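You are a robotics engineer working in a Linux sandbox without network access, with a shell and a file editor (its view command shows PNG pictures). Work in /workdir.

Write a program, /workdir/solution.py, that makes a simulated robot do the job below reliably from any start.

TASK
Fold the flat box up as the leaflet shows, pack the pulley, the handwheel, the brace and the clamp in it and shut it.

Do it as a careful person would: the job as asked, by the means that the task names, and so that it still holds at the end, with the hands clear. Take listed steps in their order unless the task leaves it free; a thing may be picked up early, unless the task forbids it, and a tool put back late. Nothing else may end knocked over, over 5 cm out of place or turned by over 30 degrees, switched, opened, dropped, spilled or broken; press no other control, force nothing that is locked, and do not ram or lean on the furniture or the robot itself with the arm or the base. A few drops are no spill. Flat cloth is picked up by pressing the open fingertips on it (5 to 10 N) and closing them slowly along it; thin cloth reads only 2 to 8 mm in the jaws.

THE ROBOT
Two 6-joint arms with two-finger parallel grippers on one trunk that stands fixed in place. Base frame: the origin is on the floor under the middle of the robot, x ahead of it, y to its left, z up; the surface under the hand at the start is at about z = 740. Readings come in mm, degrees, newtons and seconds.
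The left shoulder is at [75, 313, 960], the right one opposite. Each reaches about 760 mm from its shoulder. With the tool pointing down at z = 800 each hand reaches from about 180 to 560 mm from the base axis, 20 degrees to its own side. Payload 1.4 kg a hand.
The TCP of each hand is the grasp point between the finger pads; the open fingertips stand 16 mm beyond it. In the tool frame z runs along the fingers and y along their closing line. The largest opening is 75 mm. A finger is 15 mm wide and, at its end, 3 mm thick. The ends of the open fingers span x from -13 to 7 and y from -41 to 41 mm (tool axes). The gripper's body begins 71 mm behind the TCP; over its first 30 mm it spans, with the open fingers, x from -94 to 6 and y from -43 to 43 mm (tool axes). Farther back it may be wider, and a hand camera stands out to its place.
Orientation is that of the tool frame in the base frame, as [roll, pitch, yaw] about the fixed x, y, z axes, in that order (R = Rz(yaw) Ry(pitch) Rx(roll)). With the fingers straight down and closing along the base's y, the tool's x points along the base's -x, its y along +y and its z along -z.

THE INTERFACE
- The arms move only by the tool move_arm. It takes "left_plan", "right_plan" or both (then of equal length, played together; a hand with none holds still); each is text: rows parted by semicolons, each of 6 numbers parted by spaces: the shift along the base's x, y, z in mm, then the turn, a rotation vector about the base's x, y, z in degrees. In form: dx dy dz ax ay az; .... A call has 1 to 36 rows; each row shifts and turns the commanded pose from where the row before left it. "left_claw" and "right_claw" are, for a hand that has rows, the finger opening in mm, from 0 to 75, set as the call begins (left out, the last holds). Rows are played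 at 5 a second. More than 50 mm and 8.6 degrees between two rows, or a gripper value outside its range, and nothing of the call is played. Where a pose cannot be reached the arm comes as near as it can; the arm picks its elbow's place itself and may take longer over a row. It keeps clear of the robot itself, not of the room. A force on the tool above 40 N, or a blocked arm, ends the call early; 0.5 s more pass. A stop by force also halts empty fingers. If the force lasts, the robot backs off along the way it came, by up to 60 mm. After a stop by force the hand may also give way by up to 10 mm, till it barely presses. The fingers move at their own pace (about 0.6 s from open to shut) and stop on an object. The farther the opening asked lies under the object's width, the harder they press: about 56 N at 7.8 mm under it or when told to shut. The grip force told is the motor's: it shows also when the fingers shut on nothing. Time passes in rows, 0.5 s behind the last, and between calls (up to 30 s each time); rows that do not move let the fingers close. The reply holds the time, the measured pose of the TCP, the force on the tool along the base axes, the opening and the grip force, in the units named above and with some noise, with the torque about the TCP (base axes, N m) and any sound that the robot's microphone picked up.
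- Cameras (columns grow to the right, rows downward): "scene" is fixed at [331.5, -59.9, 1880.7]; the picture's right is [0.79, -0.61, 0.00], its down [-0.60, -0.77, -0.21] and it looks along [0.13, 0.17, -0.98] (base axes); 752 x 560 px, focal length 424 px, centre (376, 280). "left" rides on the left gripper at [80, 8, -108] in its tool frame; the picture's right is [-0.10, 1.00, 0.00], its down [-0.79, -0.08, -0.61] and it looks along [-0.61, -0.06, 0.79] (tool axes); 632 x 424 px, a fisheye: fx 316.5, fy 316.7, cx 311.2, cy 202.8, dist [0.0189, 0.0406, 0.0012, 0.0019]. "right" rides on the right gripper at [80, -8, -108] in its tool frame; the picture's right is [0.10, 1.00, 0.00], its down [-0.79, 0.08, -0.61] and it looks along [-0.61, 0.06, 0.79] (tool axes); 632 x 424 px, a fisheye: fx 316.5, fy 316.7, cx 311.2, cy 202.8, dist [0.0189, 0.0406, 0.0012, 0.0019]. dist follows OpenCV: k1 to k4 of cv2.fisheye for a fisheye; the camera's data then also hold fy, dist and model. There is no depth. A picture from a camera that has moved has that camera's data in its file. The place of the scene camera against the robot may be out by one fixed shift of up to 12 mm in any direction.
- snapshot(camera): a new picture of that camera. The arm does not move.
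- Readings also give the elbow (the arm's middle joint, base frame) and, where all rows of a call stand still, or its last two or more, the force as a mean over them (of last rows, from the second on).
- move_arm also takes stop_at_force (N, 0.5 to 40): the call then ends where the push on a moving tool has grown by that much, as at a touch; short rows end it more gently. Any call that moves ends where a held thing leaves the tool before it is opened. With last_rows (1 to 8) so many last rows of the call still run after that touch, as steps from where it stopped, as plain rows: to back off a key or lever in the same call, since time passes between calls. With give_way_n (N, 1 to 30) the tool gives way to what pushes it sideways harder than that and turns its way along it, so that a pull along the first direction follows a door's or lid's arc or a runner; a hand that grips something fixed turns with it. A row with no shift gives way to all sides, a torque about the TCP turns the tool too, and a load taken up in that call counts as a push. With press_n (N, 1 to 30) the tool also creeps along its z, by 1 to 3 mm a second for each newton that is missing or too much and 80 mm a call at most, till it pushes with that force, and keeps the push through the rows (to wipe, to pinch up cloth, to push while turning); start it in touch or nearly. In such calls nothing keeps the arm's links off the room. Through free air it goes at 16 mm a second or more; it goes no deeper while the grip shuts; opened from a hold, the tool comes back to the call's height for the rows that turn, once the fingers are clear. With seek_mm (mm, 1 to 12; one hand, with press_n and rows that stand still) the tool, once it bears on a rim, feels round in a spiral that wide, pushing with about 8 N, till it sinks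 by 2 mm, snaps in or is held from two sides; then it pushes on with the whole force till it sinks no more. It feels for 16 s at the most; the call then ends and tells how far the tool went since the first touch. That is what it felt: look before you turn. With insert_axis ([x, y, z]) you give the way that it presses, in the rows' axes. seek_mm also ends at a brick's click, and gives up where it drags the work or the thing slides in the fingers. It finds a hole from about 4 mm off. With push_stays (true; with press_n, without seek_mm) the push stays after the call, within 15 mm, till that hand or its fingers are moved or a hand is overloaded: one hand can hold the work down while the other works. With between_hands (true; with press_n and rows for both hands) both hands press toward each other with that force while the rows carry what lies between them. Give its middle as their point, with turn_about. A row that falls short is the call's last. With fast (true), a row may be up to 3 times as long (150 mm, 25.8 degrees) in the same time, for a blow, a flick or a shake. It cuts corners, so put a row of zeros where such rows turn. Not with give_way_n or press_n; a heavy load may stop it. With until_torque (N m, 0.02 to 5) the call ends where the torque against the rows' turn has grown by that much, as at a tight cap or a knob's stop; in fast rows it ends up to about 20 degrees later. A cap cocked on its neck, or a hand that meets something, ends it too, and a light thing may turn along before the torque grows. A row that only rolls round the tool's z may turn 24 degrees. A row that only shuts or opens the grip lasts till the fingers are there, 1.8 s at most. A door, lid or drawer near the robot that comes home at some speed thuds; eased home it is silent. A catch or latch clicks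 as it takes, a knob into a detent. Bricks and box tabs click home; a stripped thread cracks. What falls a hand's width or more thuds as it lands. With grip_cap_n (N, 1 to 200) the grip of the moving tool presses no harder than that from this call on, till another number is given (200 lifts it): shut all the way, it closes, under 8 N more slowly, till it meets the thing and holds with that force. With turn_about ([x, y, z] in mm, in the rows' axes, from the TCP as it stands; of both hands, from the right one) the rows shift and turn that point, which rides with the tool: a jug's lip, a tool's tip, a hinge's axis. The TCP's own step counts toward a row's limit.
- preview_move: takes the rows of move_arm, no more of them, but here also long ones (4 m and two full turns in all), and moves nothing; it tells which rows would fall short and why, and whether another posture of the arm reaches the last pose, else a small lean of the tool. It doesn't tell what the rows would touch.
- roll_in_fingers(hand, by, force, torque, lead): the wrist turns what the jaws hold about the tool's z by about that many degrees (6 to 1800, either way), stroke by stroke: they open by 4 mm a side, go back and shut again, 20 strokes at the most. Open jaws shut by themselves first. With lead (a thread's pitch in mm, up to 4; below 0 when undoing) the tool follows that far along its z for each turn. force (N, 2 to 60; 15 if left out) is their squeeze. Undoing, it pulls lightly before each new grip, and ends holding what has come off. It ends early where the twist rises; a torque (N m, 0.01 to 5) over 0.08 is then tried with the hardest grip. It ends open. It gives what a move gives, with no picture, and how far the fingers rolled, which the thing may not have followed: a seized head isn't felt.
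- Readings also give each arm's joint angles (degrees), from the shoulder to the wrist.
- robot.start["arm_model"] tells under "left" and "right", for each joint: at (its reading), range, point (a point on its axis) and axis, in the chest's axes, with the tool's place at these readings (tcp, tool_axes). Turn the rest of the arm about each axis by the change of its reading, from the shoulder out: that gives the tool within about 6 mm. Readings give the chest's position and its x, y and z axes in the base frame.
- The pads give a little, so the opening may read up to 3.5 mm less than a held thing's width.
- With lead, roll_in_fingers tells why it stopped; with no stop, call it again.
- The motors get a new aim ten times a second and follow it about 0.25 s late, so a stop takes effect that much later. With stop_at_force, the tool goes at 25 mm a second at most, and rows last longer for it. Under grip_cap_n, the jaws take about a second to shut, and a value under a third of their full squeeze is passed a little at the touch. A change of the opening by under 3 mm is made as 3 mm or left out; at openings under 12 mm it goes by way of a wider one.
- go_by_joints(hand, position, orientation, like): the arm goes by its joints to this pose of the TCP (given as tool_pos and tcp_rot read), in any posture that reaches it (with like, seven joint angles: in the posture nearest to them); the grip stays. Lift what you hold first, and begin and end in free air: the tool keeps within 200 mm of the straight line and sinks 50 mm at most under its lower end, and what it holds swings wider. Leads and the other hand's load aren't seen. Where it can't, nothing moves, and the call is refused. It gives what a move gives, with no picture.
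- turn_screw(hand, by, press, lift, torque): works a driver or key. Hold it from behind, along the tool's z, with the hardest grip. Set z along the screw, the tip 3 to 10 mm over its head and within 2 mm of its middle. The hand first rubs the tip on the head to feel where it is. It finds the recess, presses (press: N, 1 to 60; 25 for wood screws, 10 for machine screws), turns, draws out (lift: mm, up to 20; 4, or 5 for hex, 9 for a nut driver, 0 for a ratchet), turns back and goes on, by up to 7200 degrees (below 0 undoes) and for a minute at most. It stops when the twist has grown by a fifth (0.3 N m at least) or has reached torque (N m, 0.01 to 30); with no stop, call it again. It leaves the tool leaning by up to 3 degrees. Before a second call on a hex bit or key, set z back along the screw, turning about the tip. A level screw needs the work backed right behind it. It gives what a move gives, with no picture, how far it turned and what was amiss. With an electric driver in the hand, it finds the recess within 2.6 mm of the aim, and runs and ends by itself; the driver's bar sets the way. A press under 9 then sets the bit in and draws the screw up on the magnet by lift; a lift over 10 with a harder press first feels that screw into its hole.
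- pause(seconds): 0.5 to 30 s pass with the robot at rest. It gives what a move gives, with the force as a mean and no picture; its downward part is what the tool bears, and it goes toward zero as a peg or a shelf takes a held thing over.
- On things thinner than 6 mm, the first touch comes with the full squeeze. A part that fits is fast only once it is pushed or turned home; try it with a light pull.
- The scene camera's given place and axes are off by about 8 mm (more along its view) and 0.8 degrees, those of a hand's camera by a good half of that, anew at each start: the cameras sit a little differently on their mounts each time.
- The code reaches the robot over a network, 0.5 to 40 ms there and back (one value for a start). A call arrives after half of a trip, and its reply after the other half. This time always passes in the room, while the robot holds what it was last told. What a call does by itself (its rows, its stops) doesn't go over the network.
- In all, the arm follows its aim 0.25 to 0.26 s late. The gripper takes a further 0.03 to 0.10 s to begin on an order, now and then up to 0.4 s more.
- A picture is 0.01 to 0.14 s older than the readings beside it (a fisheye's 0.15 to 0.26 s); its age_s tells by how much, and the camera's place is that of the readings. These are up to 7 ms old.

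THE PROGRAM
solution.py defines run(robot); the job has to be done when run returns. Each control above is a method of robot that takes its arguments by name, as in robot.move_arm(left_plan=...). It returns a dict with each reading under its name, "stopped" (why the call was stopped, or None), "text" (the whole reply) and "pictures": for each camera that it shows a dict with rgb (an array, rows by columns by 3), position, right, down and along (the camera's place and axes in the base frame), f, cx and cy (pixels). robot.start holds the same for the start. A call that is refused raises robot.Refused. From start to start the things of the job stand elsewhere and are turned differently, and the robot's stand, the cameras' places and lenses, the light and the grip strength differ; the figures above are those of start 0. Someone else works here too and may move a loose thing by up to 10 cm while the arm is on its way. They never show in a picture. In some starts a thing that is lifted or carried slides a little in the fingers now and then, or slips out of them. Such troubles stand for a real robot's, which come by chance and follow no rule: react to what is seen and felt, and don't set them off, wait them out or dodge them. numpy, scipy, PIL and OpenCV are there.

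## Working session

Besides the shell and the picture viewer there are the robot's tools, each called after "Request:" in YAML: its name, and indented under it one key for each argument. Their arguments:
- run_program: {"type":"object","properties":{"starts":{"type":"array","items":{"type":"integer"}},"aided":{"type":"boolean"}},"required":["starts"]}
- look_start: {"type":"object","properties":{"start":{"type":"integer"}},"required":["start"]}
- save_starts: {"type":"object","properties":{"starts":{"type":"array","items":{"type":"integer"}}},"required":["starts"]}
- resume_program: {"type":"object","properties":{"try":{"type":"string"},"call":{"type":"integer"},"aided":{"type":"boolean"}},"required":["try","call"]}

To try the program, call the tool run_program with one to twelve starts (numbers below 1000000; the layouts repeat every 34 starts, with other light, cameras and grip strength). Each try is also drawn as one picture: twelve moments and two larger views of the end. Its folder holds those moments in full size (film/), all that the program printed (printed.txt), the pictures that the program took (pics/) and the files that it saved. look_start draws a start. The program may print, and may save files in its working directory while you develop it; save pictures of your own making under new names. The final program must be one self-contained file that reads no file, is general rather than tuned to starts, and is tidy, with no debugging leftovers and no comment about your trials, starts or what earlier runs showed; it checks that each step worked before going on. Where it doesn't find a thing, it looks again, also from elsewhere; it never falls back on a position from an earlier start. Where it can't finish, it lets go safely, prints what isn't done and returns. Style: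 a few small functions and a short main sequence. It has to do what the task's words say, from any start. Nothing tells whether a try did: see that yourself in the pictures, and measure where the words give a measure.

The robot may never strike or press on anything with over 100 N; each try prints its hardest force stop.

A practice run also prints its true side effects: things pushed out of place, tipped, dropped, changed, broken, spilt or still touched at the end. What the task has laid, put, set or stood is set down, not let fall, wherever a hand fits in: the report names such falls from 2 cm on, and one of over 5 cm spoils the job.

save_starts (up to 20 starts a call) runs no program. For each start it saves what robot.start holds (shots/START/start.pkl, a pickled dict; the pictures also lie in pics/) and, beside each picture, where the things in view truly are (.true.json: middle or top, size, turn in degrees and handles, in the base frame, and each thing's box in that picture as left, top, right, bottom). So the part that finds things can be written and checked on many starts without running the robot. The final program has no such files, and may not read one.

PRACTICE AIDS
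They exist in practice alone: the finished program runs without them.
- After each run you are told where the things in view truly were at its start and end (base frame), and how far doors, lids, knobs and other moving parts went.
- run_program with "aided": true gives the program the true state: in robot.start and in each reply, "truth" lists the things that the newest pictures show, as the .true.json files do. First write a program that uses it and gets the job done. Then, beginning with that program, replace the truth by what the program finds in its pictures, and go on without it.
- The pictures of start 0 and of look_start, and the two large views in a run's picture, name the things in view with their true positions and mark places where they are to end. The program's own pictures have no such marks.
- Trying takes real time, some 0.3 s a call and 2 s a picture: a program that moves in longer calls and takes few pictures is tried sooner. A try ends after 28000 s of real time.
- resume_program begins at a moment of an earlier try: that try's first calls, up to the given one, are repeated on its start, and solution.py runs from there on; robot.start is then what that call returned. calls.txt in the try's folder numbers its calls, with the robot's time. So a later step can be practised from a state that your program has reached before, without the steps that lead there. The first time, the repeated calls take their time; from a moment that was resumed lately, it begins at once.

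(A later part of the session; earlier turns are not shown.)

```bash
cd /workdir; cat src/c_vision.py src/d_hands.py
```

```text
# ---------------------------------------------------------------- pictures

MOUNT = {hand: (np.array([79.8, 7.8 * m, -107.7]),
                Rotation.from_matrix([[-0.0974 * m, 0.9952, 0], [-0.787, -0.077 * m, -0.6121],
                                      [-0.6092, -0.0596 * m, 0.7908]]).as_matrix()) for hand, m in SIDE.items()}
FINGERTIP = np.array([5.8, 1.7, 16.0])  # the corner of a fingertip that tops it in the hand camera's picture


class Picture:
    """A picture with its lens, and what in it is card (+1), bare table (-1) or neither (0)."""

    def __init__(self, name, data, white=None):
        self.name, self.data = name, data
        self.place = np.array(data['position'], float)
        self.axes = Rotation.from_matrix([data['right'], data['down'], data['along']]).as_matrix()
        rgb = data['rgb'].astype(np.float32)
        self.blue = cv2.GaussianBlur(rgb[..., 2], (0, 0), 0.6)
        log = np.log(cv2.GaussianBlur(rgb, (0, 0), 0.9) + 4)
        self.light = np.exp(log.mean(2))
        colour = np.dstack([log[..., 0] - log[..., 2], log[..., 1] - (log[..., 0] + log[..., 2]) / 2])
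        if white is None:
            bright = (self.light > np.percentile(self.light, 70)) & (np.abs(colour[..., 0] - 0.09) < 0.22)
            white = np.median(colour[bright], 0)
        self.white, self.colour = white, colour - white
        warm, green = self.colour[..., 0], self.colour[..., 1]
        card = (warm > 0.21) & (warm < 0.75) & (np.abs(green - 0.05) < 0.09) & (self.light > 22)
        self.kind = card.astype(np.float32) - ((warm <= 0.21) & (self.light > 62))
        if name != 'scene':
            self.kind[320:] = 0
            R = self.axes.T @ MOUNT[name][1]
            self.joints = ik(name, self.place - R @ MOUNT[name][0], R)[0]

    def pixels(self, v):
        """Pixels of points given in the camera's frame."""
        d = self.data
        if 'dist' not in d:
            return v[..., :2] / v[..., 2:] * d['f'] + [d['cx'] - 0.5, d['cy'] - 0.5]
        r = np.hypot(v[..., 0], v[..., 1]) + 1e-9
        a = np.minimum(np.arctan2(r, v[..., 2]), 1.55)
        a = a * (1 + sum(k * a ** (2 * i + 2) for i, k in enumerate(d['dist'])))
        return v[..., :2] * (a / r)[..., None] * [d['f'], d['fy']] + [d['cx'] - 0.5, d['cy'] - 0.5]

    def read(self, image, uv):
        return map_coordinates(image, [uv[..., 1], uv[..., 0]], order=1)

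    def drawn(self, outlines):
        """Mask of the panels, given the pixels of their rims."""
        mask = np.zeros(self.kind.shape, np.uint8)
        for uv in outlines:
            for name in PANELS:
                cv2.fillPoly(mask, [np.round(uv[OWNER == name] * 8).astype(np.int32)], 1, shift=3)
        return mask

    def card_edges(self, uv, outward, reach):
        """How far out from each point the nearest edge from card to table lies, and where one was found."""
        steps = np.arange(-reach.max() - 5, reach.max() + 5.5).round()
        kind = self.read(self.kind, uv[:, None] + outward[:, None] * steps[:, None])
        edge = (kind[:, :-7] > 0.5) & (kind[:, 2:-5] > 0.5) & (kind[:, 5:-2] < -0.5) & (kind[:, 7:] < -0.5)
        middle = steps[:-7] + 3.5
        cost = np.where(edge & (np.abs(middle) <= reach[:, None]), np.abs(middle), np.inf)
        found, rough = np.isfinite(cost.min(1)), middle[cost.argmin(1)]
        fine = rough[:, None] + np.arange(-4, 4.1, 0.5)
        blue = self.read(self.blue, uv[:, None] + outward[:, None] * fine[..., None])
        rise = blue[:, 2:] - blue[:, :-2]
        rows, k = np.arange(len(uv)), rise[:, 1:-1].argmax(1) + 1
        a, b, c = rise[rows, k - 1], rise[rows, k], rise[rows, k + 1]
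        shift = fine[rows, k + 1] + 0.25 * np.clip((a - c) / np.minimum(a - 2 * b + c, -1e-6), -2, 2)
        return shift, found & (b > 3)

    def fingertip(self, near):
        """The top of the dark finger that ends near a pixel, or None where its background is dark too."""
        u, v = np.round(near).astype(int) - [30, 28]
        patch = cv2.resize(self.data['rgb'][v:v + 68, u:u + 60].max(2).astype(np.float32), None, fx=4, fy=4)
        patch = cv2.GaussianBlur(patch, (0, 0), 2)
        level = (np.median(patch[:60]) + np.percentile(patch[-40:], 15)) / 2
        for _ in range(2):
            count, labels, stats, _ = cv2.connectedComponentsWithStats((patch < level).astype(np.uint8))
            if count < 2:
                return None
            finger = labels == 1 + stats[1:, 4].argmax()
            top, widths = finger.any(1).argmax(), finger.sum(1)
            if not (14 < top < 210 and widths[top + 16] < 46 and 52 < widths[top + 60] < 92):
                return None
            middle = np.nonzero(finger[top:top + 8])[1].mean()
            level = (patch[top - 12, int(middle)] + patch[top + 20, int(middle)]) / 2
        return np.array([u + (middle + 0.5) / 4 - 0.5, v + top / 4 - 0.5])


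# ---------------------------------------------------------------- what is known of box, cameras and arms

PLACE, ANGLES, SCENE = np.arange(3), np.arange(3, 3 + len(FOLDS)), np.arange(17, 23)
ARM = {'left': np.arange(23, 49), 'right': np.arange(49, 75)}  # joint offsets, foot and lengths, camera mount, play
PLAY = np.array([0.12, 0.1, 0.15, 0.3, 0.3, 0.4])
AGREES = 0.55  # the share of the box's outline that a picture has to bear out


class Belief:
    """One Kalman filter over the box's place and folds and the errors of cameras and arms."""

    def __init__(self):
        arm = np.r_[0.6, 0.8, 1, 2.5, 2, 2.5, 4, 3, 3, 0.25, 0.25, 1.5, 2, 1.5, 4, 4, 6, 0.4, 0.4, 0.4, PLAY]
        self.x = np.zeros(75)
        self.P = np.diag(np.r_[15, 15, 3, [0.3] * len(FOLDS), 10, 10, 12, 0.8, 0.8, 0.8, arm, arm] ** 2)
        self.joints, self.white, self.made = {}, {}, (None, None)

    @property
    def box(self):
        if not np.array_equal(self.made[0], self.x[:17]):
            self.made = self.x[:17].copy(), Box(self.x[:17])
        return self.made[1]

    def loosen(self, which, spread):
        self.P[which, which] += np.square(spread)

    def expect(self, folds, spread):
        """Take it that these folds now stand at about these angles."""
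        for name, angle in folds.items():
            i = ANGLES[FOLDS.index(name)]
            self.P[i], self.P[:, i] = 0, 0
            self.x[i], self.P[i, i] = angle, spread ** 2

    def true_pose(self, hand, q, x=None):
        e = (self.x if x is None else x)[ARM[hand]]
        return fk(hand, q + e[:6] + e[20:], e[6:14])

    def camera(self, pic, x=None):
        """Place and axes of the camera that took a picture."""
        x = self.x if x is None else x
        if pic.name == 'scene':
            return pic.place + x[SCENE[:3]], turned(x[SCENE[3:]]) @ pic.axes
        p, R = self.true_pose(pic.name, pic.joints, x)
        e, (place, axes) = x[ARM[pic.name][14:20]], MOUNT[pic.name]
        return p + R @ (place + e[:3]), turned(e[3:]) @ axes @ R.T

    def project(self, pic, points):
        place, axes = self.camera(pic)
        return pic.pixels((points - place) @ axes.T)

    def picture(self, name, data):
        pic = Picture(name, data, self.white.get(name))
        self.white[name] = pic.white
        if name != 'scene':
            keep = np.exp(-np.abs(pic.joints - self.joints.get(name, pic.joints)).max() / 25) * 0.95
            play, self.joints[name] = ARM[name][20:], pic.joints
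            self.x[play] *= keep
            self.P[play] *= keep
            self.P[:, play] *= keep
            self.loosen(play, PLAY * np.sqrt(1 - keep ** 2))
        return pic

    def outline(self, pic, x):
        """The box's outline in a picture: pixels, outward normals, and how each point moves with the state."""
        box, (place, axes) = Box(x[:17]), self.camera(pic, x)
        points, ways, normals = box.rims()

        def seen(p):
            return pic.pixels((p - place) @ axes.T)
        faces = seen(points + 1.5 * normals), seen(points - 1.5 * normals)
        mask = pic.drawn(faces).astype(np.float32)
        along = seen(points + 0.5 * ways) - seen(points - 0.5 * ways)
        across = along[:, ::-1] * [1, -1] / (np.linalg.norm(along, axis=1)[:, None] + 1e-9)
        index, outward = np.tile(np.arange(len(points)), 2), np.r_[across, -across]
        upper = (((faces[0] - faces[1])[index] * outward).sum(1) > 0)[:, None]
        uv = np.where(upper, faces[0][index], faces[1][index])
        free = sum(pic.read(mask, uv + k * outward) for k in (2, 4, 7)) < 0.3
        size = (632, 318) if pic.name != 'scene' else pic.kind.shape[::-1]
        free &= (uv > 6).all(1) & (uv < np.subtract(size, 6)).all(1)
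        index, outward, uv = index[free], outward[free], uv[free]
        points = points[index] + np.where(upper[free], 1.5, -1.5) * normals[index]
        slope = np.stack([((seen(points + 0.1 * e) - uv) * outward).sum(1) * 10 for e in np.eye(3)], 1)
        H = np.zeros((len(uv), len(x)))
        H[:, :2] = slope[:, :2]
        H[:, 2] = np.radians((np.cross(Z, points - box.centre) * slope).sum(1))
        for i, name in zip(ANGLES, FOLDS):
            point, axis = box.hinges[name]
            H[:, i] = np.radians((np.cross(axis, points - point) * slope).sum(1)) * MOVES_WITH[name][index]
        for i in SCENE if pic.name == 'scene' else ARM[pic.name]:
            place2, axes2 = self.camera(pic, x + 0.01 * np.eye(len(x))[i])
            H[:, i] = (((points - place2) @ axes2.T @ axes + place - points) * slope).sum(1) * 100
        return uv, outward, H

    def fit(self, pic):
        """Take in a picture's outline of the box if it agrees; gives the share of the outline that does."""
        x, known = self.x, np.linalg.inv(self.P)
        for shrink in (1, 1, 0.6, 0.35, 0.2, 0.1, 0.05, 0, 0):
            uv, outward, H = self.outline(pic, x)
            if len(uv) < 12:
                return 0.0
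            reach = np.clip(3 * shrink * np.sqrt(np.einsum('ij,jk,ik->i', H, self.P, H, optimize=True)), 3.5, 70)
            shift, found = pic.card_edges(uv, outward, reach)
            if found.sum() < 12:
                return 0.0
            A, r, scale = H[found], shift[found], np.maximum(reach[found] / 6, 0.6)
            step = np.zeros(len(x))
            for k in range(4):
                weight = 1 / (1 + ((r - A @ step) / (scale * (3 if k == 0 else 1))) ** 2) / (2.5 * scale) ** 2
                information = known + (A.T * weight) @ A
                step = np.linalg.solve(information, A.T @ (weight * r) - known @ (x - self.x))
            x = x + step
        inside, outside = (pic.read(pic.kind, uv + k * outward) for k in (-3, 4))
        good = (np.abs(r - A @ step) < 1.5).sum()
        share = good / max(((inside != 0) & (outside != 0)).sum(), good, 22)
        if share > AGREES:
            self.x, self.P = x, np.linalg.inv(information)
        return share

    def fit_fingertips(self, pic, width):
        """Take in where a hand's camera sees its own fingertips; gives how many it saw."""
        mount, count = ARM[pic.name][14:20], 0
        for finger in (1, -1):
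            def seen(e):
                tip = (FINGERTIP + width / 2 * Y) * [1, finger, 1]
                return pic.pixels(turned(e[3:]) @ MOUNT[pic.name][1] @ (tip - MOUNT[pic.name][0] - e[:3]))
            e = self.x[mount]
            found = pic.fingertip(seen(e))
            if found is not None:
                H = np.zeros((2, len(self.x)))
                H[:, mount] = np.array([seen(e + 0.01 * k) - seen(e) for k in np.eye(6)]).T * 100
                S, miss = H @ self.P @ H.T + np.eye(2), found - seen(e)
                if miss @ np.linalg.solve(S, miss) < 20:
                    gain = self.P @ H.T @ np.linalg.inv(S)
                    self.x, self.P, count = self.x + gain @ miss, self.P - gain @ H @ self.P, count + 1
        return count

    def from_above(self, pic, image, height=3.0):
        """A picture's layer laid out on the table: 4 mm cells, rows along x from 0, columns along y from -800."""
        xs, ys = np.meshgrid(np.arange(0, 1000, 4.0), np.arange(-800, 600, 4.0), indexing='ij')
        uv = self.project(pic, np.dstack([xs, ys, np.full_like(xs, TABLE + height)])).astype(np.float32)
        return cv2.remap(image, uv[..., 0], uv[..., 1], cv2.INTER_LINEAR)

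    def search(self, pics, turns):
        """Set the box's place to where, among these turns, its shape covers the most card in the pictures."""
        kind = np.clip(sum(self.from_above(pic, pic.kind) for pic in pics), -1, 1)
        kind, best = np.pad(kind, 90), (-np.inf,)
        for yaw in turns:
            box = Box(np.r_[self.x[:2], yaw, self.x[ANGLES]])
            points, eye = box.rims()[0], self.camera(pics[0])[0]
            points = eye + (points - eye) * (eye[2] - TABLE - 3) / (eye[2] - points[:, 2:])
            shape = np.zeros((181, 181), np.uint8)
            for name in PANELS:
                cv2.fillPoly(shape, [np.round((points - box.centre)[OWNER == name][:, 1::-1] / 4 + 90).astype(np.int32)], 1)
            pattern = 2 * shape.astype(np.float32) - cv2.dilate(shape, np.ones((9, 9), np.uint8))
            _, score, _, (j, i) = cv2.minMaxLoc(cv2.matchTemplate(kind, pattern, cv2.TM_CCORR))
            best = max(best, (score / shape.sum(), 4 * i, 4 * j - 800, yaw))
        self.P[PLACE], self.P[:, PLACE] = 0, 0
        self.x[PLACE] = best[1:]
        self.loosen(PLACE, [20, 20, 3])
        return best[0]

    def search_fold(self, pic, name, angles):
        """Set a fold to the angle, of these, at which the box's shape agrees best with a picture."""
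        def score(angle):
            x = self.x[:17].copy()
            x[ANGLES[FOLDS.index(name)]] = angle
            points, _, normals = Box(x).rims()
            mask = pic.drawn([self.project(pic, points + k * normals) for k in (1.5, -1.5)])
            return pic.kind[mask > 0].sum() - 0.5 * abs(angle - self.box.fold[name])
        self.expect({name: max(angles, key=score)}, 6)



# ---------------------------------------------------------------- moving and looking

class Touch(NamedTuple):
    """A fingertip's place, the tool's axes and its push, in the box frame."""
    point: tuple
    R: np.ndarray
    force: tuple = (0, 0, 0)
    finger: float = 0.0  # where that tip is on the closing line
    spill: float = 0.0  # how far from it, along that line, the push acts

    def by(self, shift):
        return self._replace(point=np.add(self.point, shift))

    def pushing(self, *force):
        return self._replace(force=force)


class Plane:
    """Touches in an upright plane through a point of the box frame; the fingers close along its way."""

    def __init__(self, origin, way, flip, lean):
        self.origin, self.way = np.array([*origin, 0.0]), np.array([*way, 0.0])
        self.R = rot(self.way, lean) @ upright(np.degrees(np.arctan2(way[1], way[0])) - 90 * flip)
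        self.flip = flip

    def __call__(self, x, z, pitch, finger=0.0, force=(0, 0), spill=0.0):
        """x, finger and the force's first part count along the way; at a positive pitch the tips point that way."""
        return Touch(self.origin + x * self.way + (z - 0.5) * Z, rot(np.cross(self.way, Z), pitch) @ self.R,
                     force[0] * self.way + force[1] * Z, self.flip * finger, self.flip * spill)

    def tip(self, job, hand, finger):
        place = job.tip(hand, self.flip * finger) - self.origin
        return place @ self.way, place[2]


GIVE = 0.11  # mm per N that the fingers yield unseen by the motors
SLACK = np.array([0.25, 0.3, 0.35, 0.35, 0.35, 0.4])  # how far friction keeps each joint behind its aim


class Job:
    """The robot, the pose last asked of each hand, and what is believed of the box."""

    def __init__(self, robot):
        self.robot, self.now, self.belief = robot, dict(robot.start), Belief()
        self.aim = {hand: self.reading(hand) for hand in SIDE}
        self.parts, self.places, self.edge, self.room, self.clicks = {}, {}, None, None, 0

    @property
    def box(self):
        return self.belief.box

    def reading(self, hand):
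        return (np.array(self.now[hand + '_tool_pos'], float),
                Rotation.from_euler('xyz', self.now[hand + '_tcp_rot'], degrees=True).as_matrix())

    def width(self, hand):
        return self.now[hand + '_gripper_width']

    def grip(self, hand):
        return self.now[hand + '_grip_force']

    def push(self, hand):
        return -self.box.R.T @ self.now[hand + '_contact_force']

    def tip(self, hand, finger=0.0):
        """Where a fingertip is, in the box frame."""
        p, R = self.belief.true_pose(hand, ik(hand, *self.reading(hand))[0])
        return self.box.R.T @ (p + R @ [0, finger, 16] - self.box.centre)

    def command(self, hand, touch):
        """The pose to ask for so that the soft arm ends at a touch."""
        box, finger = self.box, np.array([0, touch.finger, 16])
        force, R = box.R @ touch.force, box.R @ touch.R
        p = box(*touch.point) + GIVE * force - R @ finger
        ask = p, R
        for _ in range(2):
            got = self.belief.true_pose(hand, ik(hand, *ask)[0])
            ask = ask[0] + p - got[0], R @ got[1].T @ ask[1]
        if not force.any():
            return ask
        q = ik(hand, *ask)[0]
        bent = fk(hand, q + np.degrees(jacobian(hand, q, finger + touch.spill * Y).T @ force / JOINT_STIFFNESS))
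        return bent[0] + ask[0] - fk(hand, q)[0], bent[1]

    def margin(self, hand, touches):
        return min(leeway(hand, *self.command(hand, touch)) for touch in touches)

    def choose(self, hand, options, touches, enough=6):
        """The first of the options whose touches are well within reach, or else the nearest to that."""
        best = (-np.inf, None)
        for option in options:
            best = max(best, (self.margin(hand, touches(*option)), option), key=lambda pair: pair[0])
            if best[0] >= enough:
                break
        trace_choice(self, hand, best)  # dev
        return best[1]

    def play(self, ways, step, turn, hold, **settings):
        """Takes the hands through poses; tells whether they got to the end."""
        rows, leads_to = {hand: [] for hand in ways}, []
        for k in range(max(map(len, ways.values()))):
            legs = {}
            for hand, way in ways.items():
                (p0, R0), (p, R) = self.aim[hand], way[min(k, len(way) - 1)]
                legs[hand], self.aim[hand] = np.r_[p - p0, rotvec(R @ R0.T)], (p, R)
            n = 1 + int(max(max(np.linalg.norm(d[:3]) / step, np.linalg.norm(d[3:]) / turn) for d in legs.values()))
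            leads_to += [k] * n
            for hand, leg in legs.items():
                rows[hand] += [' '.join(f'{v:.3f}' for v in leg / n)] * n
        leads_to += leads_to[-1:] * hold
        for i in range(0, len(leads_to), 36):
            plans = {h + '_plan': '; '.join((rows[h] + ['0 0 0 0 0 0'] * hold)[i:i + 36]) for h in ways}
            self.now.update(self.robot.move_arm(**plans, **settings))
            self.clicks += self.now['text'].count('click')
            trace_move(self, ways)  # dev
            stopped, wanted = self.now['stopped'], dict(self.aim)
            if stopped or 'out of reach' in self.now['text']:
                self.aim.update({h: self.reading(h) for h in (SIDE if stopped else ways)})
                slipped = re.search(r'row (\d+).*left the tool', stopped or '')
                if not slipped:
                    return False
                k = leads_to[min(i + int(slipped[1]), len(leads_to)) - 1]
                return self.play({h: ways.get(h, [])[k:] or [wanted[h]] for h in SIDE}, step, turn, hold, **settings)
        return True

    def move(self, hand, touches, claw=None, cap=200, step=10, turn=8, hold=0, other=None):
        """Takes a hand through touches, and with it the other hand through its own."""
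        ways = {hand: [self.command(hand, touch) for touch in touches]}
        if other:
            ways[OTHER[hand]] = [self.command(OTHER[hand], touch) for touch in other]
        grip = {} if claw is None else {hand + '_claw': float(np.clip(claw, 0, 75)), 'grip_cap_n': cap}
        done = self.play(ways, step, turn, hold, **grip)
        need(not self.now['stopped'], 'a hand has met something')
        return done

    def feel(self, hand, touch):
        """Sets the fingertips down lightly; tells how much higher than a touch they find what is there."""
        for z in (5, 2, -1, -4):
            self.move(hand, [touch.by((z + 3) * Z), touch.by(z * Z).pushing(0, 0, -6)], step=8)
            if self.push(hand)[2] < -8:
                break
        return (self.tip(hand, touch.finger) - 0.06 * self.push(hand) - touch.point)[2]

    def wait(self, seconds):
        self.now.update(self.robot.pause(seconds=seconds))

    def fly(self, hand, pose, claw=None, height=120):
        """Takes a hand up, by its joints across, and down to a pose in free air."""
        def rise(p, R):
            lift = max(TABLE + height - p[2], 0)
            return [np.clip(ik(hand, p + k * lift * Z, R)[0], LOW + 3, HIGH - 3) for k in ((0.5, 1) if lift else (0,))]
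        grip = {} if claw is None else {hand + '_claw': claw, 'grip_cap_n': 200}
        if hand == 'right':
            height = max(height, self.box.rims()[0][:, 2].max() - TABLE + 60)
        for _ in range(2):
            up, down = rise(*self.aim[hand]), rise(*pose)[::-1]
            across = np.linspace(up[-1], down[0], int(np.abs(down[0] - up[-1]).max() / 7) + 2)[1:-1]
            if self.play({hand: [fk(hand, q) for q in (*up, *across, *down)] + [pose]}, 48, 8.4, 1, **grip):
                q = ik(hand, *self.reading(hand))[0]
                self.aim[hand] = fk(hand, q + np.clip(ik(hand, *pose)[0] - q, -SLACK, SLACK))
                return
            need(not self.now['stopped'], f'the {hand} hand has met something')
            if np.linalg.norm(self.aim[hand][0] - pose[0]) < 20:
                return
        raise Failed(f'the {hand} hand does not get through')

    def hover(self, hand, touch, claw=None, height=120):
        self.fly(hand, self.command(hand, touch), claw, height)

    def home(self, hand, height=120):
        place = np.array([250, 500.0 * SIDE[hand], 940])
        if np.linalg.norm(self.aim[hand][0] - place) > 30:
            self.fly(hand, (place, upright(30 * SIDE[hand])), height=height)

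    def picture(self, camera):
        return self.belief.picture(camera, self.robot.snapshot(camera=camera)['pictures'][camera])

    def look(self, hand, folds=None):
        """Brings the belief up to date from a hand's picture; folds: the angles that some folds may have come to."""
        pic, belief = self.picture(hand), self.belief
        for spread in (0.5, 6, None):
            if spread:
                belief.loosen(PLACE, [spread, spread, spread / 4])
            else:
                belief.search([pic], self.box.yaw + np.arange(-40, 41, 2))
            for _ in range(2 if folds else 1):
                for name, angles in (folds or {}).items():
                    belief.search_fold(pic, name, angles)
                share = belief.fit(pic)
            if share > AGREES:
                break
        trace_look(self, '%s %.2f/%s' % (hand, share, spread))  # dev
        need(share > AGREES, 'the box is not as expected')
        return pic

    def approach(self, hand, touch, claw, height=120):
        """Brings a hand to a touch in free air and makes sure from there where the box is."""
        for _ in range(3):
            self.hover(hand, touch, claw, height)
            before = self.box(*touch.point)
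            self.look(hand)
            shift = np.linalg.norm(self.box(*touch.point) - before)
            need(shift < 35, 'the box has been moved')
            if shift < 12:
                return

    def spot(self, place):
        """A place on the table in the box frame."""
        return self.box.R.T @ ([*place, TABLE] - self.box.centre)

    def riding(self, touch, pose):
        """Where a touch on the box comes to when the box is brought to a pose."""
        R = rot(Z, pose[2] - self.box.yaw)
        return Touch(self.spot(pose[:2]) + R @ touch.point, R @ touch.R)

    def heading(self, hand, spot):
        """The direction from an arm's foot to a spot, in the box frame."""
        x, y = spot - self.spot((60, 300 * SIDE[hand]))[:2]
        return np.degrees(np.arctan2(y, x))

    def view(self, hand, target, ways, height=130, lean=0):
        """A touch from which the hand's camera looks at a spot of the box frame, along one of these directions."""
        outward = rot(Z, self.heading(hand, target)) @ X

        def poses(tilt, way):
            point = [*target, height] - 90 * rot(Z, way) @ X - 2 * tilt * outward
            return [Touch(point, rot(np.cross(outward, Z), tilt) @ rot(outward, lean) @ upright(way))]
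        return poses(*self.choose(hand, product((0, 10, -10, 20, 35, 50), ways), poses, 9))[0]
```

```bash
cd /workdir; cat src/e_table.py src/f_survey.py src/g_crease.py
```

```text
# ---------------------------------------------------------------- what lies on the table

PARTS = {'pulley': (1.27, 0.0), 'handwheel': (-0.86, 0.41), 'brace': (-0.58, -0.46), 'clamp': (1.23, 0.40)}
PART_TOP, TRAY_SIZE = 22.0, 170.0


def cells(points):
    """Columns and rows of base-frame points in a view from above."""
    return np.round((np.asarray(points)[..., 1::-1] + [800, 0]) / 4).astype(np.int32)


def coloured_like(pic, part):
    """Which pixels of a picture have a part's colour, strong or pale."""
    colour = np.array(PARTS[part]) * [1, 2]
    seen = pic.colour * [1, 2]
    strength = seen @ colour / (colour @ colour)
    off = np.linalg.norm(seen - strength[..., None] * colour, axis=2)
    return ((strength > 0.5) & (off < 0.1 + 0.25 * strength) & (pic.light > 18)).astype(np.float32)


def spots_of(belief, pic, part):
    """Middles of the patches in a picture that have a part's colour and size."""
    mask = (belief.from_above(pic, coloured_like(pic, part), PART_TOP - 4) > 0.4).astype(np.uint8)
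    mask = cv2.morphologyEx(mask, cv2.MORPH_CLOSE, np.ones((4, 4), np.uint8), anchor=(1, 1))
    _, _, stats, middles = cv2.connectedComponentsWithStats(mask)
    return [np.array([4 * v, 4 * u - 800]) for (u, v), (_, _, w, h, area) in zip(middles, stats)
            if area > 15 and 6 < max(w, h) < 21]


def parts_in(belief, pic):
    """The places of the four parts if a picture shows them together, else None."""
    groups = np.array(list(product(*(spots_of(belief, pic, part) for part in PARTS))))
    if len(groups):
        spread = np.linalg.norm(groups - groups.mean(1, keepdims=True), axis=2).max(1)
        if spread.min() < 130:
            return dict(zip(PARTS, groups[spread.argmin()]))
    return None


def front_edge(belief, pic):
    """The x at which the bright table top begins."""
    light = belief.from_above(pic, np.where(pic.kind > 0, 0, pic.light), 0)[:, 75:275]
    with np.errstate(all='ignore'):
        rise = np.where((light[6:] > 62) & (light[:-6] > 5), np.log(light[6:] / light[:-6]), np.nan)[:85]
    steep = np.array([(row > 0.2).sum() / max(np.isfinite(row).sum(), 40) for row in rise])
    return 4.0 * np.nonzero(steep > 0.8 * min(steep.max(), 0.7))[0].max() + 4


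def clutter_in(belief, pics, parts):
    """Cells of the table that coloured things or the parts' tray take up."""
    clutter = 0
    for pic in pics:
        warm, green = pic.colour[..., 0], pic.colour[..., 1]
        odd = ((warm > 0.85) | (warm < -0.4) | (np.abs(green) > 0.25)) & (pic.light > 20)
        clutter = clutter + (belief.from_above(pic, odd.astype(np.float32), 10) > 0.6)
    clutter = cv2.morphologyEx((clutter > 0).astype(np.uint8), cv2.MORPH_OPEN, np.ones((3, 3), np.uint8))
    middle, _, turn = cv2.minAreaRect(cells(list(parts.values())))
    corners = cv2.boxPoints((middle, (TRAY_SIZE / 4, TRAY_SIZE / 4), turn))
    return cv2.fillPoly(clutter, [corners.round().astype(np.int32)], 1)


# ---------------------------------------------------------------- finding things and sliding the blank

MIDDLE = np.array([0, 70.0, 0])  # of the flat blank


def find_box(job):
    """Finds the box anew with the scene camera, and failing that with the right hand's."""
    for place in (None, (300, -150), (300, -350), (300, 50)):
        if place:
            job.fly('right', (np.array([*place, 950.0]), upright(0)), 75)
        pic = job.picture('right' if place else 'scene')
        job.belief.search([pic], range(0, 360, 3))
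        if job.belief.fit(pic) > AGREES:
            return pic
    raise Failed('the box is not to be seen')


def calibrate(job, hand, target):
    """Shows a hand's camera the box from several sides, which tells the errors of arm and camera."""
    pics = []
    for turn, lean in ((0, 0), (-65, -18), (65, 18)):
        way = job.heading(hand, target)
        job.hover(hand, job.view(hand, target, (way + turn, way + turn / 2), 150, lean), 75)
        pics.append(job.picture(hand))
        job.belief.fit_fingertips(pics[-1], job.width(hand))
        need(job.belief.fit(pics[-1]) > AGREES, 'the box is not as expected')
        trace_look(job, hand)  # dev
    return pics


def find_parts(job):
    """Finds the four parts with the scene camera, and where they are hidden from it with the left hand's."""
    for place in (None, (300, 250), (300, 50), (420, 150)):
        if place:
            job.fly('left', (np.array([*place, 950.0]), upright(0)), 75)
        parts = parts_in(job.belief, job.picture('left' if place else 'scene'))
        if parts:
            return parts
    raise Failed('the parts are not to be seen')


def survey(job):
    job.home('right')
    job.home('left')
    pics = [find_box(job)]
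    job.edge = front_edge(job.belief, pics[0])
    pics += calibrate(job, 'right', MIDDLE[:2])
    job.home('right')
    job.parts = find_parts(job)
    clutter = clutter_in(job.belief, pics, job.parts)
    job.room = 4 * (cv2.distanceTransform(1 - clutter, cv2.DIST_L2, 5) - cv2.distanceTransform(clutter, cv2.DIST_L2, 5))
    trace(job, 'edge', job.edge, 'parts', np.mean(list(job.parts.values()), 0))  # dev
    cv2.imwrite('map.png', np.maximum(job.belief.from_above(pics[0], pics[0].data['rgb'])[..., ::-1], 255 * clutter[..., None] * np.uint8([1, 0, 0]))[::-1, ::-1])  # dev


def calibrate_left(job):
    job.home('right')
    calibrate(job, 'left', (0, -80))


def footprint(job, extra=()):
    """Points of the box that lie low, and extra ones, in the box frame."""
    points = (job.box.rims()[0][::3] - job.box.centre) @ job.box.R
    return np.array([*points[points[:, 2] < 25, :2], *extra])


def placed(poses, points):
    """Where points of the box lie, as x + iy, for poses (x, y, yaw) of it."""
    return poses[..., :1] + 1j * poses[..., 1:2] + np.exp(1j * np.radians(poses[..., 2:])) * (points @ [1, 1j])


def crowding(job, poses, points):
    """For poses of the box, how far these points of it come into what else lies on the table."""
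    spots = placed(poses, points)
    room = map_coordinates(job.room, [spots.real / 4, (spots.imag + 800) / 4], order=1, mode='nearest')
    return (np.maximum(12 - room, 0) ** 2).sum(-1)


def free_place(job, x, y, yaw, inset, extra=()):
    """The free pose that is nearest to a wanted place and so far inside the table's edge."""
    least_x = job.edge + inset
    x = max(x, least_x)
    poses = np.array(list(product(np.arange(max(x - 80, least_x), x + 41, 5), y + np.arange(-240, 121, 8), [yaw])))
    cost = 5 * crowding(job, poses, footprint(job, extra)) + (poses[:, 0] - x) ** 2 + (poses[:, 1] - y) ** 2 / 4
    return poses[cost.argmin()]


def spun(pose, turn):
    """The poses through which the blank goes in a turn about its middle."""
    return np.array([pose + [*((rot(Z, pose[2]) - rot(Z, pose[2] + angle)) @ MIDDLE)[:2], angle]
                     for angle in np.linspace(0, turn, 5)])


def plan_turn(job, goal, turn):
    """The shift to make before a turn of the blank, and the corner of its floor for the left hand."""
    here, points = job.belief.x[PLACE], footprint(job)

    def cost(option):
        shift, corner = option
        poses = spun(here + [*shift, 0], turn)
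        left, right, middle = placed(poses, np.array([corner, np.negative(corner), MIDDLE[:2]])).T
        unfit = [max(job.edge + 25, 215) - np.minimum(left.real, right.real), job.edge + 70 - middle.real,
                 abs(left - (60 + 300j)) - 600, abs(right - (60 - 300j)) - 560, (right - left).imag + 20]
        rest = np.array([*(goal - poses[-1])[:2], 0])
        way = [*np.linspace(here, poses[0], 5)[1:-1], *poses]
        if abs(wrap(goal[2] - poses[-1, 2])) < 10:
            way += list(np.linspace(poses[-1], poses[-1] + rest, 5))
        return (crowding(job, np.array(way), points).mean() + 200 * np.maximum(unfit, 0).max(1).sum()
                + np.abs(shift).sum() + 150 * any(shift) + np.abs(rest).sum() / 2)
    return min(product(product(range(-180, 121, 30), range(-200, 241, 40)), product((85, -85), (72, -72))), key=cost)


def lean_on(job, hand, way, claw):
    """Sets a hand's fingertips down on the card; gives its way at the level that they feel."""
    job.approach(hand, way[0].by(35 * Z), claw)
    level = job.feel(hand, way[0])
    return [touch.by(level * Z) for touch in way]


def dragging(way, force):
    """The touches that press the card down, draw it along a way and leave it."""
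    steps = np.diff([touch.point for touch in way], axis=0)
    pulls = 0.75 * force * steps / np.linalg.norm(steps, axis=1, keepdims=True)
    return [way[0].pushing(0, 0, -force), way[0].pushing(*(pulls[0] - force * Z)),
            *(touch.pushing(*(pull - force * Z)) for touch, pull in zip(way[1:], pulls)),
            way[-1].pushing(0, 0, -force), way[-1], way[-1].by(60 * Z)]


def spin(job, turn, corner):
    """Turns the blank about its middle, with the fingertips of both hands on opposite corners of its floor."""
    poses, ways = spun(job.belief.x[PLACE], turn), {}

    def way(hand, lean):
        spots = [job.riding(Touch((*np.multiply(corner, SIDE[hand]), 3), DOWN), pose).point for pose in poses]
        return [Touch(spot, rot(Z, job.heading(hand, spot[:2])) @ rot(Y, -lean) @ DOWN) for spot in spots]
    for hand in SIDE:
        best = job.choose(hand, [(hand, lean) for lean in (25, 35, 43, 12, 0)], way, 10)
        ways[hand] = dragging(lean_on(job, hand, way(*best), 0), 10)
    job.move('right', ways['right'], other=ways['left'])
    job.home('left')
    job.home('right')
    find_box(job)


def drag(job, shift):
    """Shifts the blank, with both fingertips of the right hand on its floor."""
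    shift = job.box.R.T @ [*shift, 0]

    def way(lean, angle, flip):
        touch = Plane((0, 35), (rot(Z, 90 + angle) @ shift)[:2] / np.linalg.norm(shift), flip, lean)(0, 3, 0)
        return [touch.by(k * shift) for k in (0, 0.5, 1)]
    options = product((0, 15, -15, 28, -28), (0, 30, -30, 60, -60), (1, -1))
    best = job.choose('right', options, lambda *option: [touch.by(30 * Z) for touch in way(*option)], 12)
    job.move('right', dragging(lean_on(job, 'right', way(*best), 66), 9), step=12)
    job.belief.x[PLACE] += job.box.R @ shift
    job.belief.loosen(PLACE, [8, 8, 4])
    job.hover('right', job.view('right', (0, 40), range(0, 360, 45)))
    job.look('right')


def slide(job, goal):
    """Slides the flat blank on the table to a pose."""
    job.home('left')
    for _ in range(12):
        miss = goal - job.belief.x[PLACE]
        turn = np.clip(wrap(miss[2]), -60, 60)
        trace(job, 'slide', job.belief.x[PLACE], goal)  # dev
        if abs(turn) > 6:
            shift, corner = plan_turn(job, goal, turn)
            if any(shift):
                drag(job, shift)
            job.home('right')
            spin(job, turn, corner)
        elif abs(miss[0]) > 12 or abs(miss[1]) > 20:
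            drag(job, miss[:2])
        else:
            return
    raise Failed('the blank does not slide into place')


# ---------------------------------------------------------------- the side walls

WALL = 48.2  # from a side's hinge to its edge


def pin(job, x, y, force, width=75):
    """Presses the card down with both left fingertips, as near to a spot as they reach; gives the touch."""
    def pressed(nearer, heading):
        R = rot(Z, heading) @ rot(X, 43) @ upright(90)
        return [Touch((x, y - nearer, 3.5), R, (0, -force / 7, -force)), Touch((x, y - nearer, 45) - 20 * R[:, 2], R)]
    touch, above = pressed(*job.choose('left', product(range(0, 121, 20), (0, 12, 24)), pressed))
    job.approach('left', above, width)
    job.move('left', [touch.pushing(0, 0, 0), touch])
    need(job.push('left')[2] < -0.4 * force, 'the hand does not hold the card down')
    return touch


def unpin(job, touch):
    job.move('left', [touch.pushing(0, 0, 0), Touch(touch.point - 40 * touch.R[:, 2] + 50 * Z, touch.R)], step=15)
    job.home('left')


def bite(job, at, steepest):
    """Prises the edge of a flat panel up with one finger while the other holds the card down; tells whether it did."""
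    def pinned(pitch, width):
        return at(inner, level, pitch, -width / 2, (-7, -18))

    def let_go():
        job.move('right', [at(inner, 3, 0, -33, (0, -6)), at(inner, 3, 0, -37.5), at(inner + 2, 22, -4, -37.5)], 75, step=8)
    gap, pitch = 3.5, -4
    for _ in range(4):
        outer, inner = WALL + gap, WALL + gap - 75
        job.move('right', [at(outer, 15, pitch, 37.5), at(outer, 4, pitch, 37.5), at(outer, 0, pitch, 37.5, (0, -2))]
                 + [at(inner, 3, pitch, -37.5, (0, -force), 15.5) for force in (9, 16)], step=6)
        before = at.tip(job, 'right', 37.5)[0]
        level = 3 + max(-25 - job.push('right')[2], 0) / 5
        job.move('right', [at(inner, level, pitch, -width / 2, (-1, -16), width / 2 - 26) for width in np.linspace(75, 68, 9)],
                 55, cap=10)
        if job.grip('right') > 4:
            break
        stuck = before - at.tip(job, 'right', job.width('right') / 2)[0] < 8
        pitch, gap = (pitch + 1.2, gap - 1) if stuck else (pitch - 1, gap + 2)
        let_go()
    else:
        return False
    inner, held = at.tip(job, 'right', -job.width('right') / 2)[0] + 1, 0
    for goal, squeeze in ((4, 7), (10, 10), (14, 6), (20, 9))[:4 if steepest > 14 else 3]:
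        width = job.width('right')
        job.move('right', [pinned(pitch + (goal - pitch) * k, width - k) for k in (0.25, 0.5, 0.75, 1)], width - squeeze, cap=15)
        pitch, level = goal, level - np.clip((21 + job.push('right')[2]) / 5, -2, 2)
        held += job.grip('right') > 3
    let_go()
    return held >= 2


def on_panel(at, angle, outward, push):
    """The touch of the outer finger on the back of a panel that stands at this angle."""
    c, s = np.cos(np.radians(angle)), np.sin(np.radians(angle))
    pitch = np.interp(angle, [45, 90, 120], [-outward, -min(outward, 5), 0])
    force = push * np.interp(angle, [120, 170], [-1, -0.2]), push * np.interp(angle, [105, 170], [0, -1])
    if angle < 90:
        deep = min(np.interp(angle, [45, 90], [11, 0.31 * WALL]), WALL * s - 1)
        return at(WALL * c + 1.5 + deep * np.tan(np.radians(pitch)), 1.5 + WALL * s - deep, pitch, 30, force)
    return at(0.69 * WALL * c + 1.5 * s, 1.5 + 0.69 * WALL * s - 1.5 * c, pitch, 30, force)


def felt_angle(job, at):
    """The angle of the panel that the outer finger pushes."""
    x, z = at.tip(job, 'right', job.width('right') / 2)
    if x > 0:
        return np.degrees(np.arccos(min((x - 1.5) / WALL, 1)))
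    return np.degrees(np.arctan2(z - 1.5, x) - 3 / np.hypot(x, z))


def push_over(job, at, outward, angle, top=138):
    """Pushes a panel whose edge is off the table up and over to the top angle; gives the angle that it will keep."""
    push = 8
    beside = on_panel(at, angle, outward, 0)
    job.move('right', [at(WALL + 10, 20, -outward, 30), beside.by(7 * at.way), beside], 60, step=8)
    job.move('right', [on_panel(at, angle, outward, push)], step=5)
    for _ in range(12):
        goal = min(angle + 28, top)
        angles = np.linspace(angle, goal, 4)[1:]
        job.move('right', [on_panel(at, a, outward, push) for a in angles], step=4, turn=4, hold=1)
        angle = felt_angle(job, at)
        trace(job, 'push', round(goal), round(push, 1), 'felt', round(angle), 'g', job.grip('right'), job.robot.changes(), job.robot.place())  # dev
        if angle > top - 4 or job.grip('right') < 0.5:
            break
        push = np.clip(push + np.clip((goal - angle) / 9, -1.2, 2), 4.5, 14)
    held = job.grip('right') > 0.5
    if held:
        job.wait(10)
    back = [on_panel(at, a, outward, 0) for a in np.linspace(angle, 0.5 * angle, 5)]
    job.move('right', back + [back[-1].by(60 * Z)], step=12)
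    return 0.64 * (angle - 10) if held else 12


def measure_fold(job, name, hinge, way):
    """Looks at a panel from inside the box, which shows steep angles, and if it is low from above its hinge."""
    along = np.degrees(np.arctan2(way[1], way[0])) + np.array([90, -90])
    job.belief.loosen(PLACE, [3, 3, 2])
    for inside, claw in ((115, 0), (10, 75)):
        job.hover('right', job.view('right', hinge - inside * way, along), claw)
        job.look('right', {name: range(0, 125, 5)})
        if job.box.fold[name] > 65:
            return


def fold_side(job, name):
    """Folds a flat side so far over that it springs back to nearly upright."""
    way = np.array(PANELS[name][2])
    hinge = 96.5 * way + [0, 45]

    def reach(outward, steepest, lean, flip):
        at = Plane(hinge, way, flip, lean)
        return [at(WALL - 71, 3, steepest, -30, (-7, -18)), at(WALL, 25, -outward, 30, (-8, 0)), at(-25, 15, 0, 30)]
    options = product((12, 8, 4, 0), (20, 14), -way[0] * np.array([18, 10, 0, -10]), (1, -1))
    outward, steepest, lean, flip = job.choose('right', options, reach, 4)
    at = Plane(hinge, way, flip, lean)
    for _ in range(4):
        angle = job.box.fold[name]
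        if angle >= 76:
            return
        job.home('right')
        held = pin(job, -38 * way[0], -60, 22)
        job.approach('right', at(WALL + 10, 25 + angle / 2, -8, 37.5), 75)
        at.origin[2] += job.feel('right', at(WALL + 10, 1.2, -8, 37.5))
        trace(job, 'level', at.origin[2].round(1))  # dev
        job.move('right', [at(WALL + 10, 15, -8, 37.5)])
        if angle > 28 or all(bite(job, at, steepest) for _ in range(2)):
            job.belief.expect({name: push_over(job, at, outward, max(angle, 12))}, 8)
        unpin(job, held)
        measure_fold(job, name, hinge, way)
        trace(job, name, round(job.box.fold[name]), 'truly', job.robot.folds().get(name))  # dev
    need(job.box.fold[name] >= 70, f'the {name} does not stay up')
```

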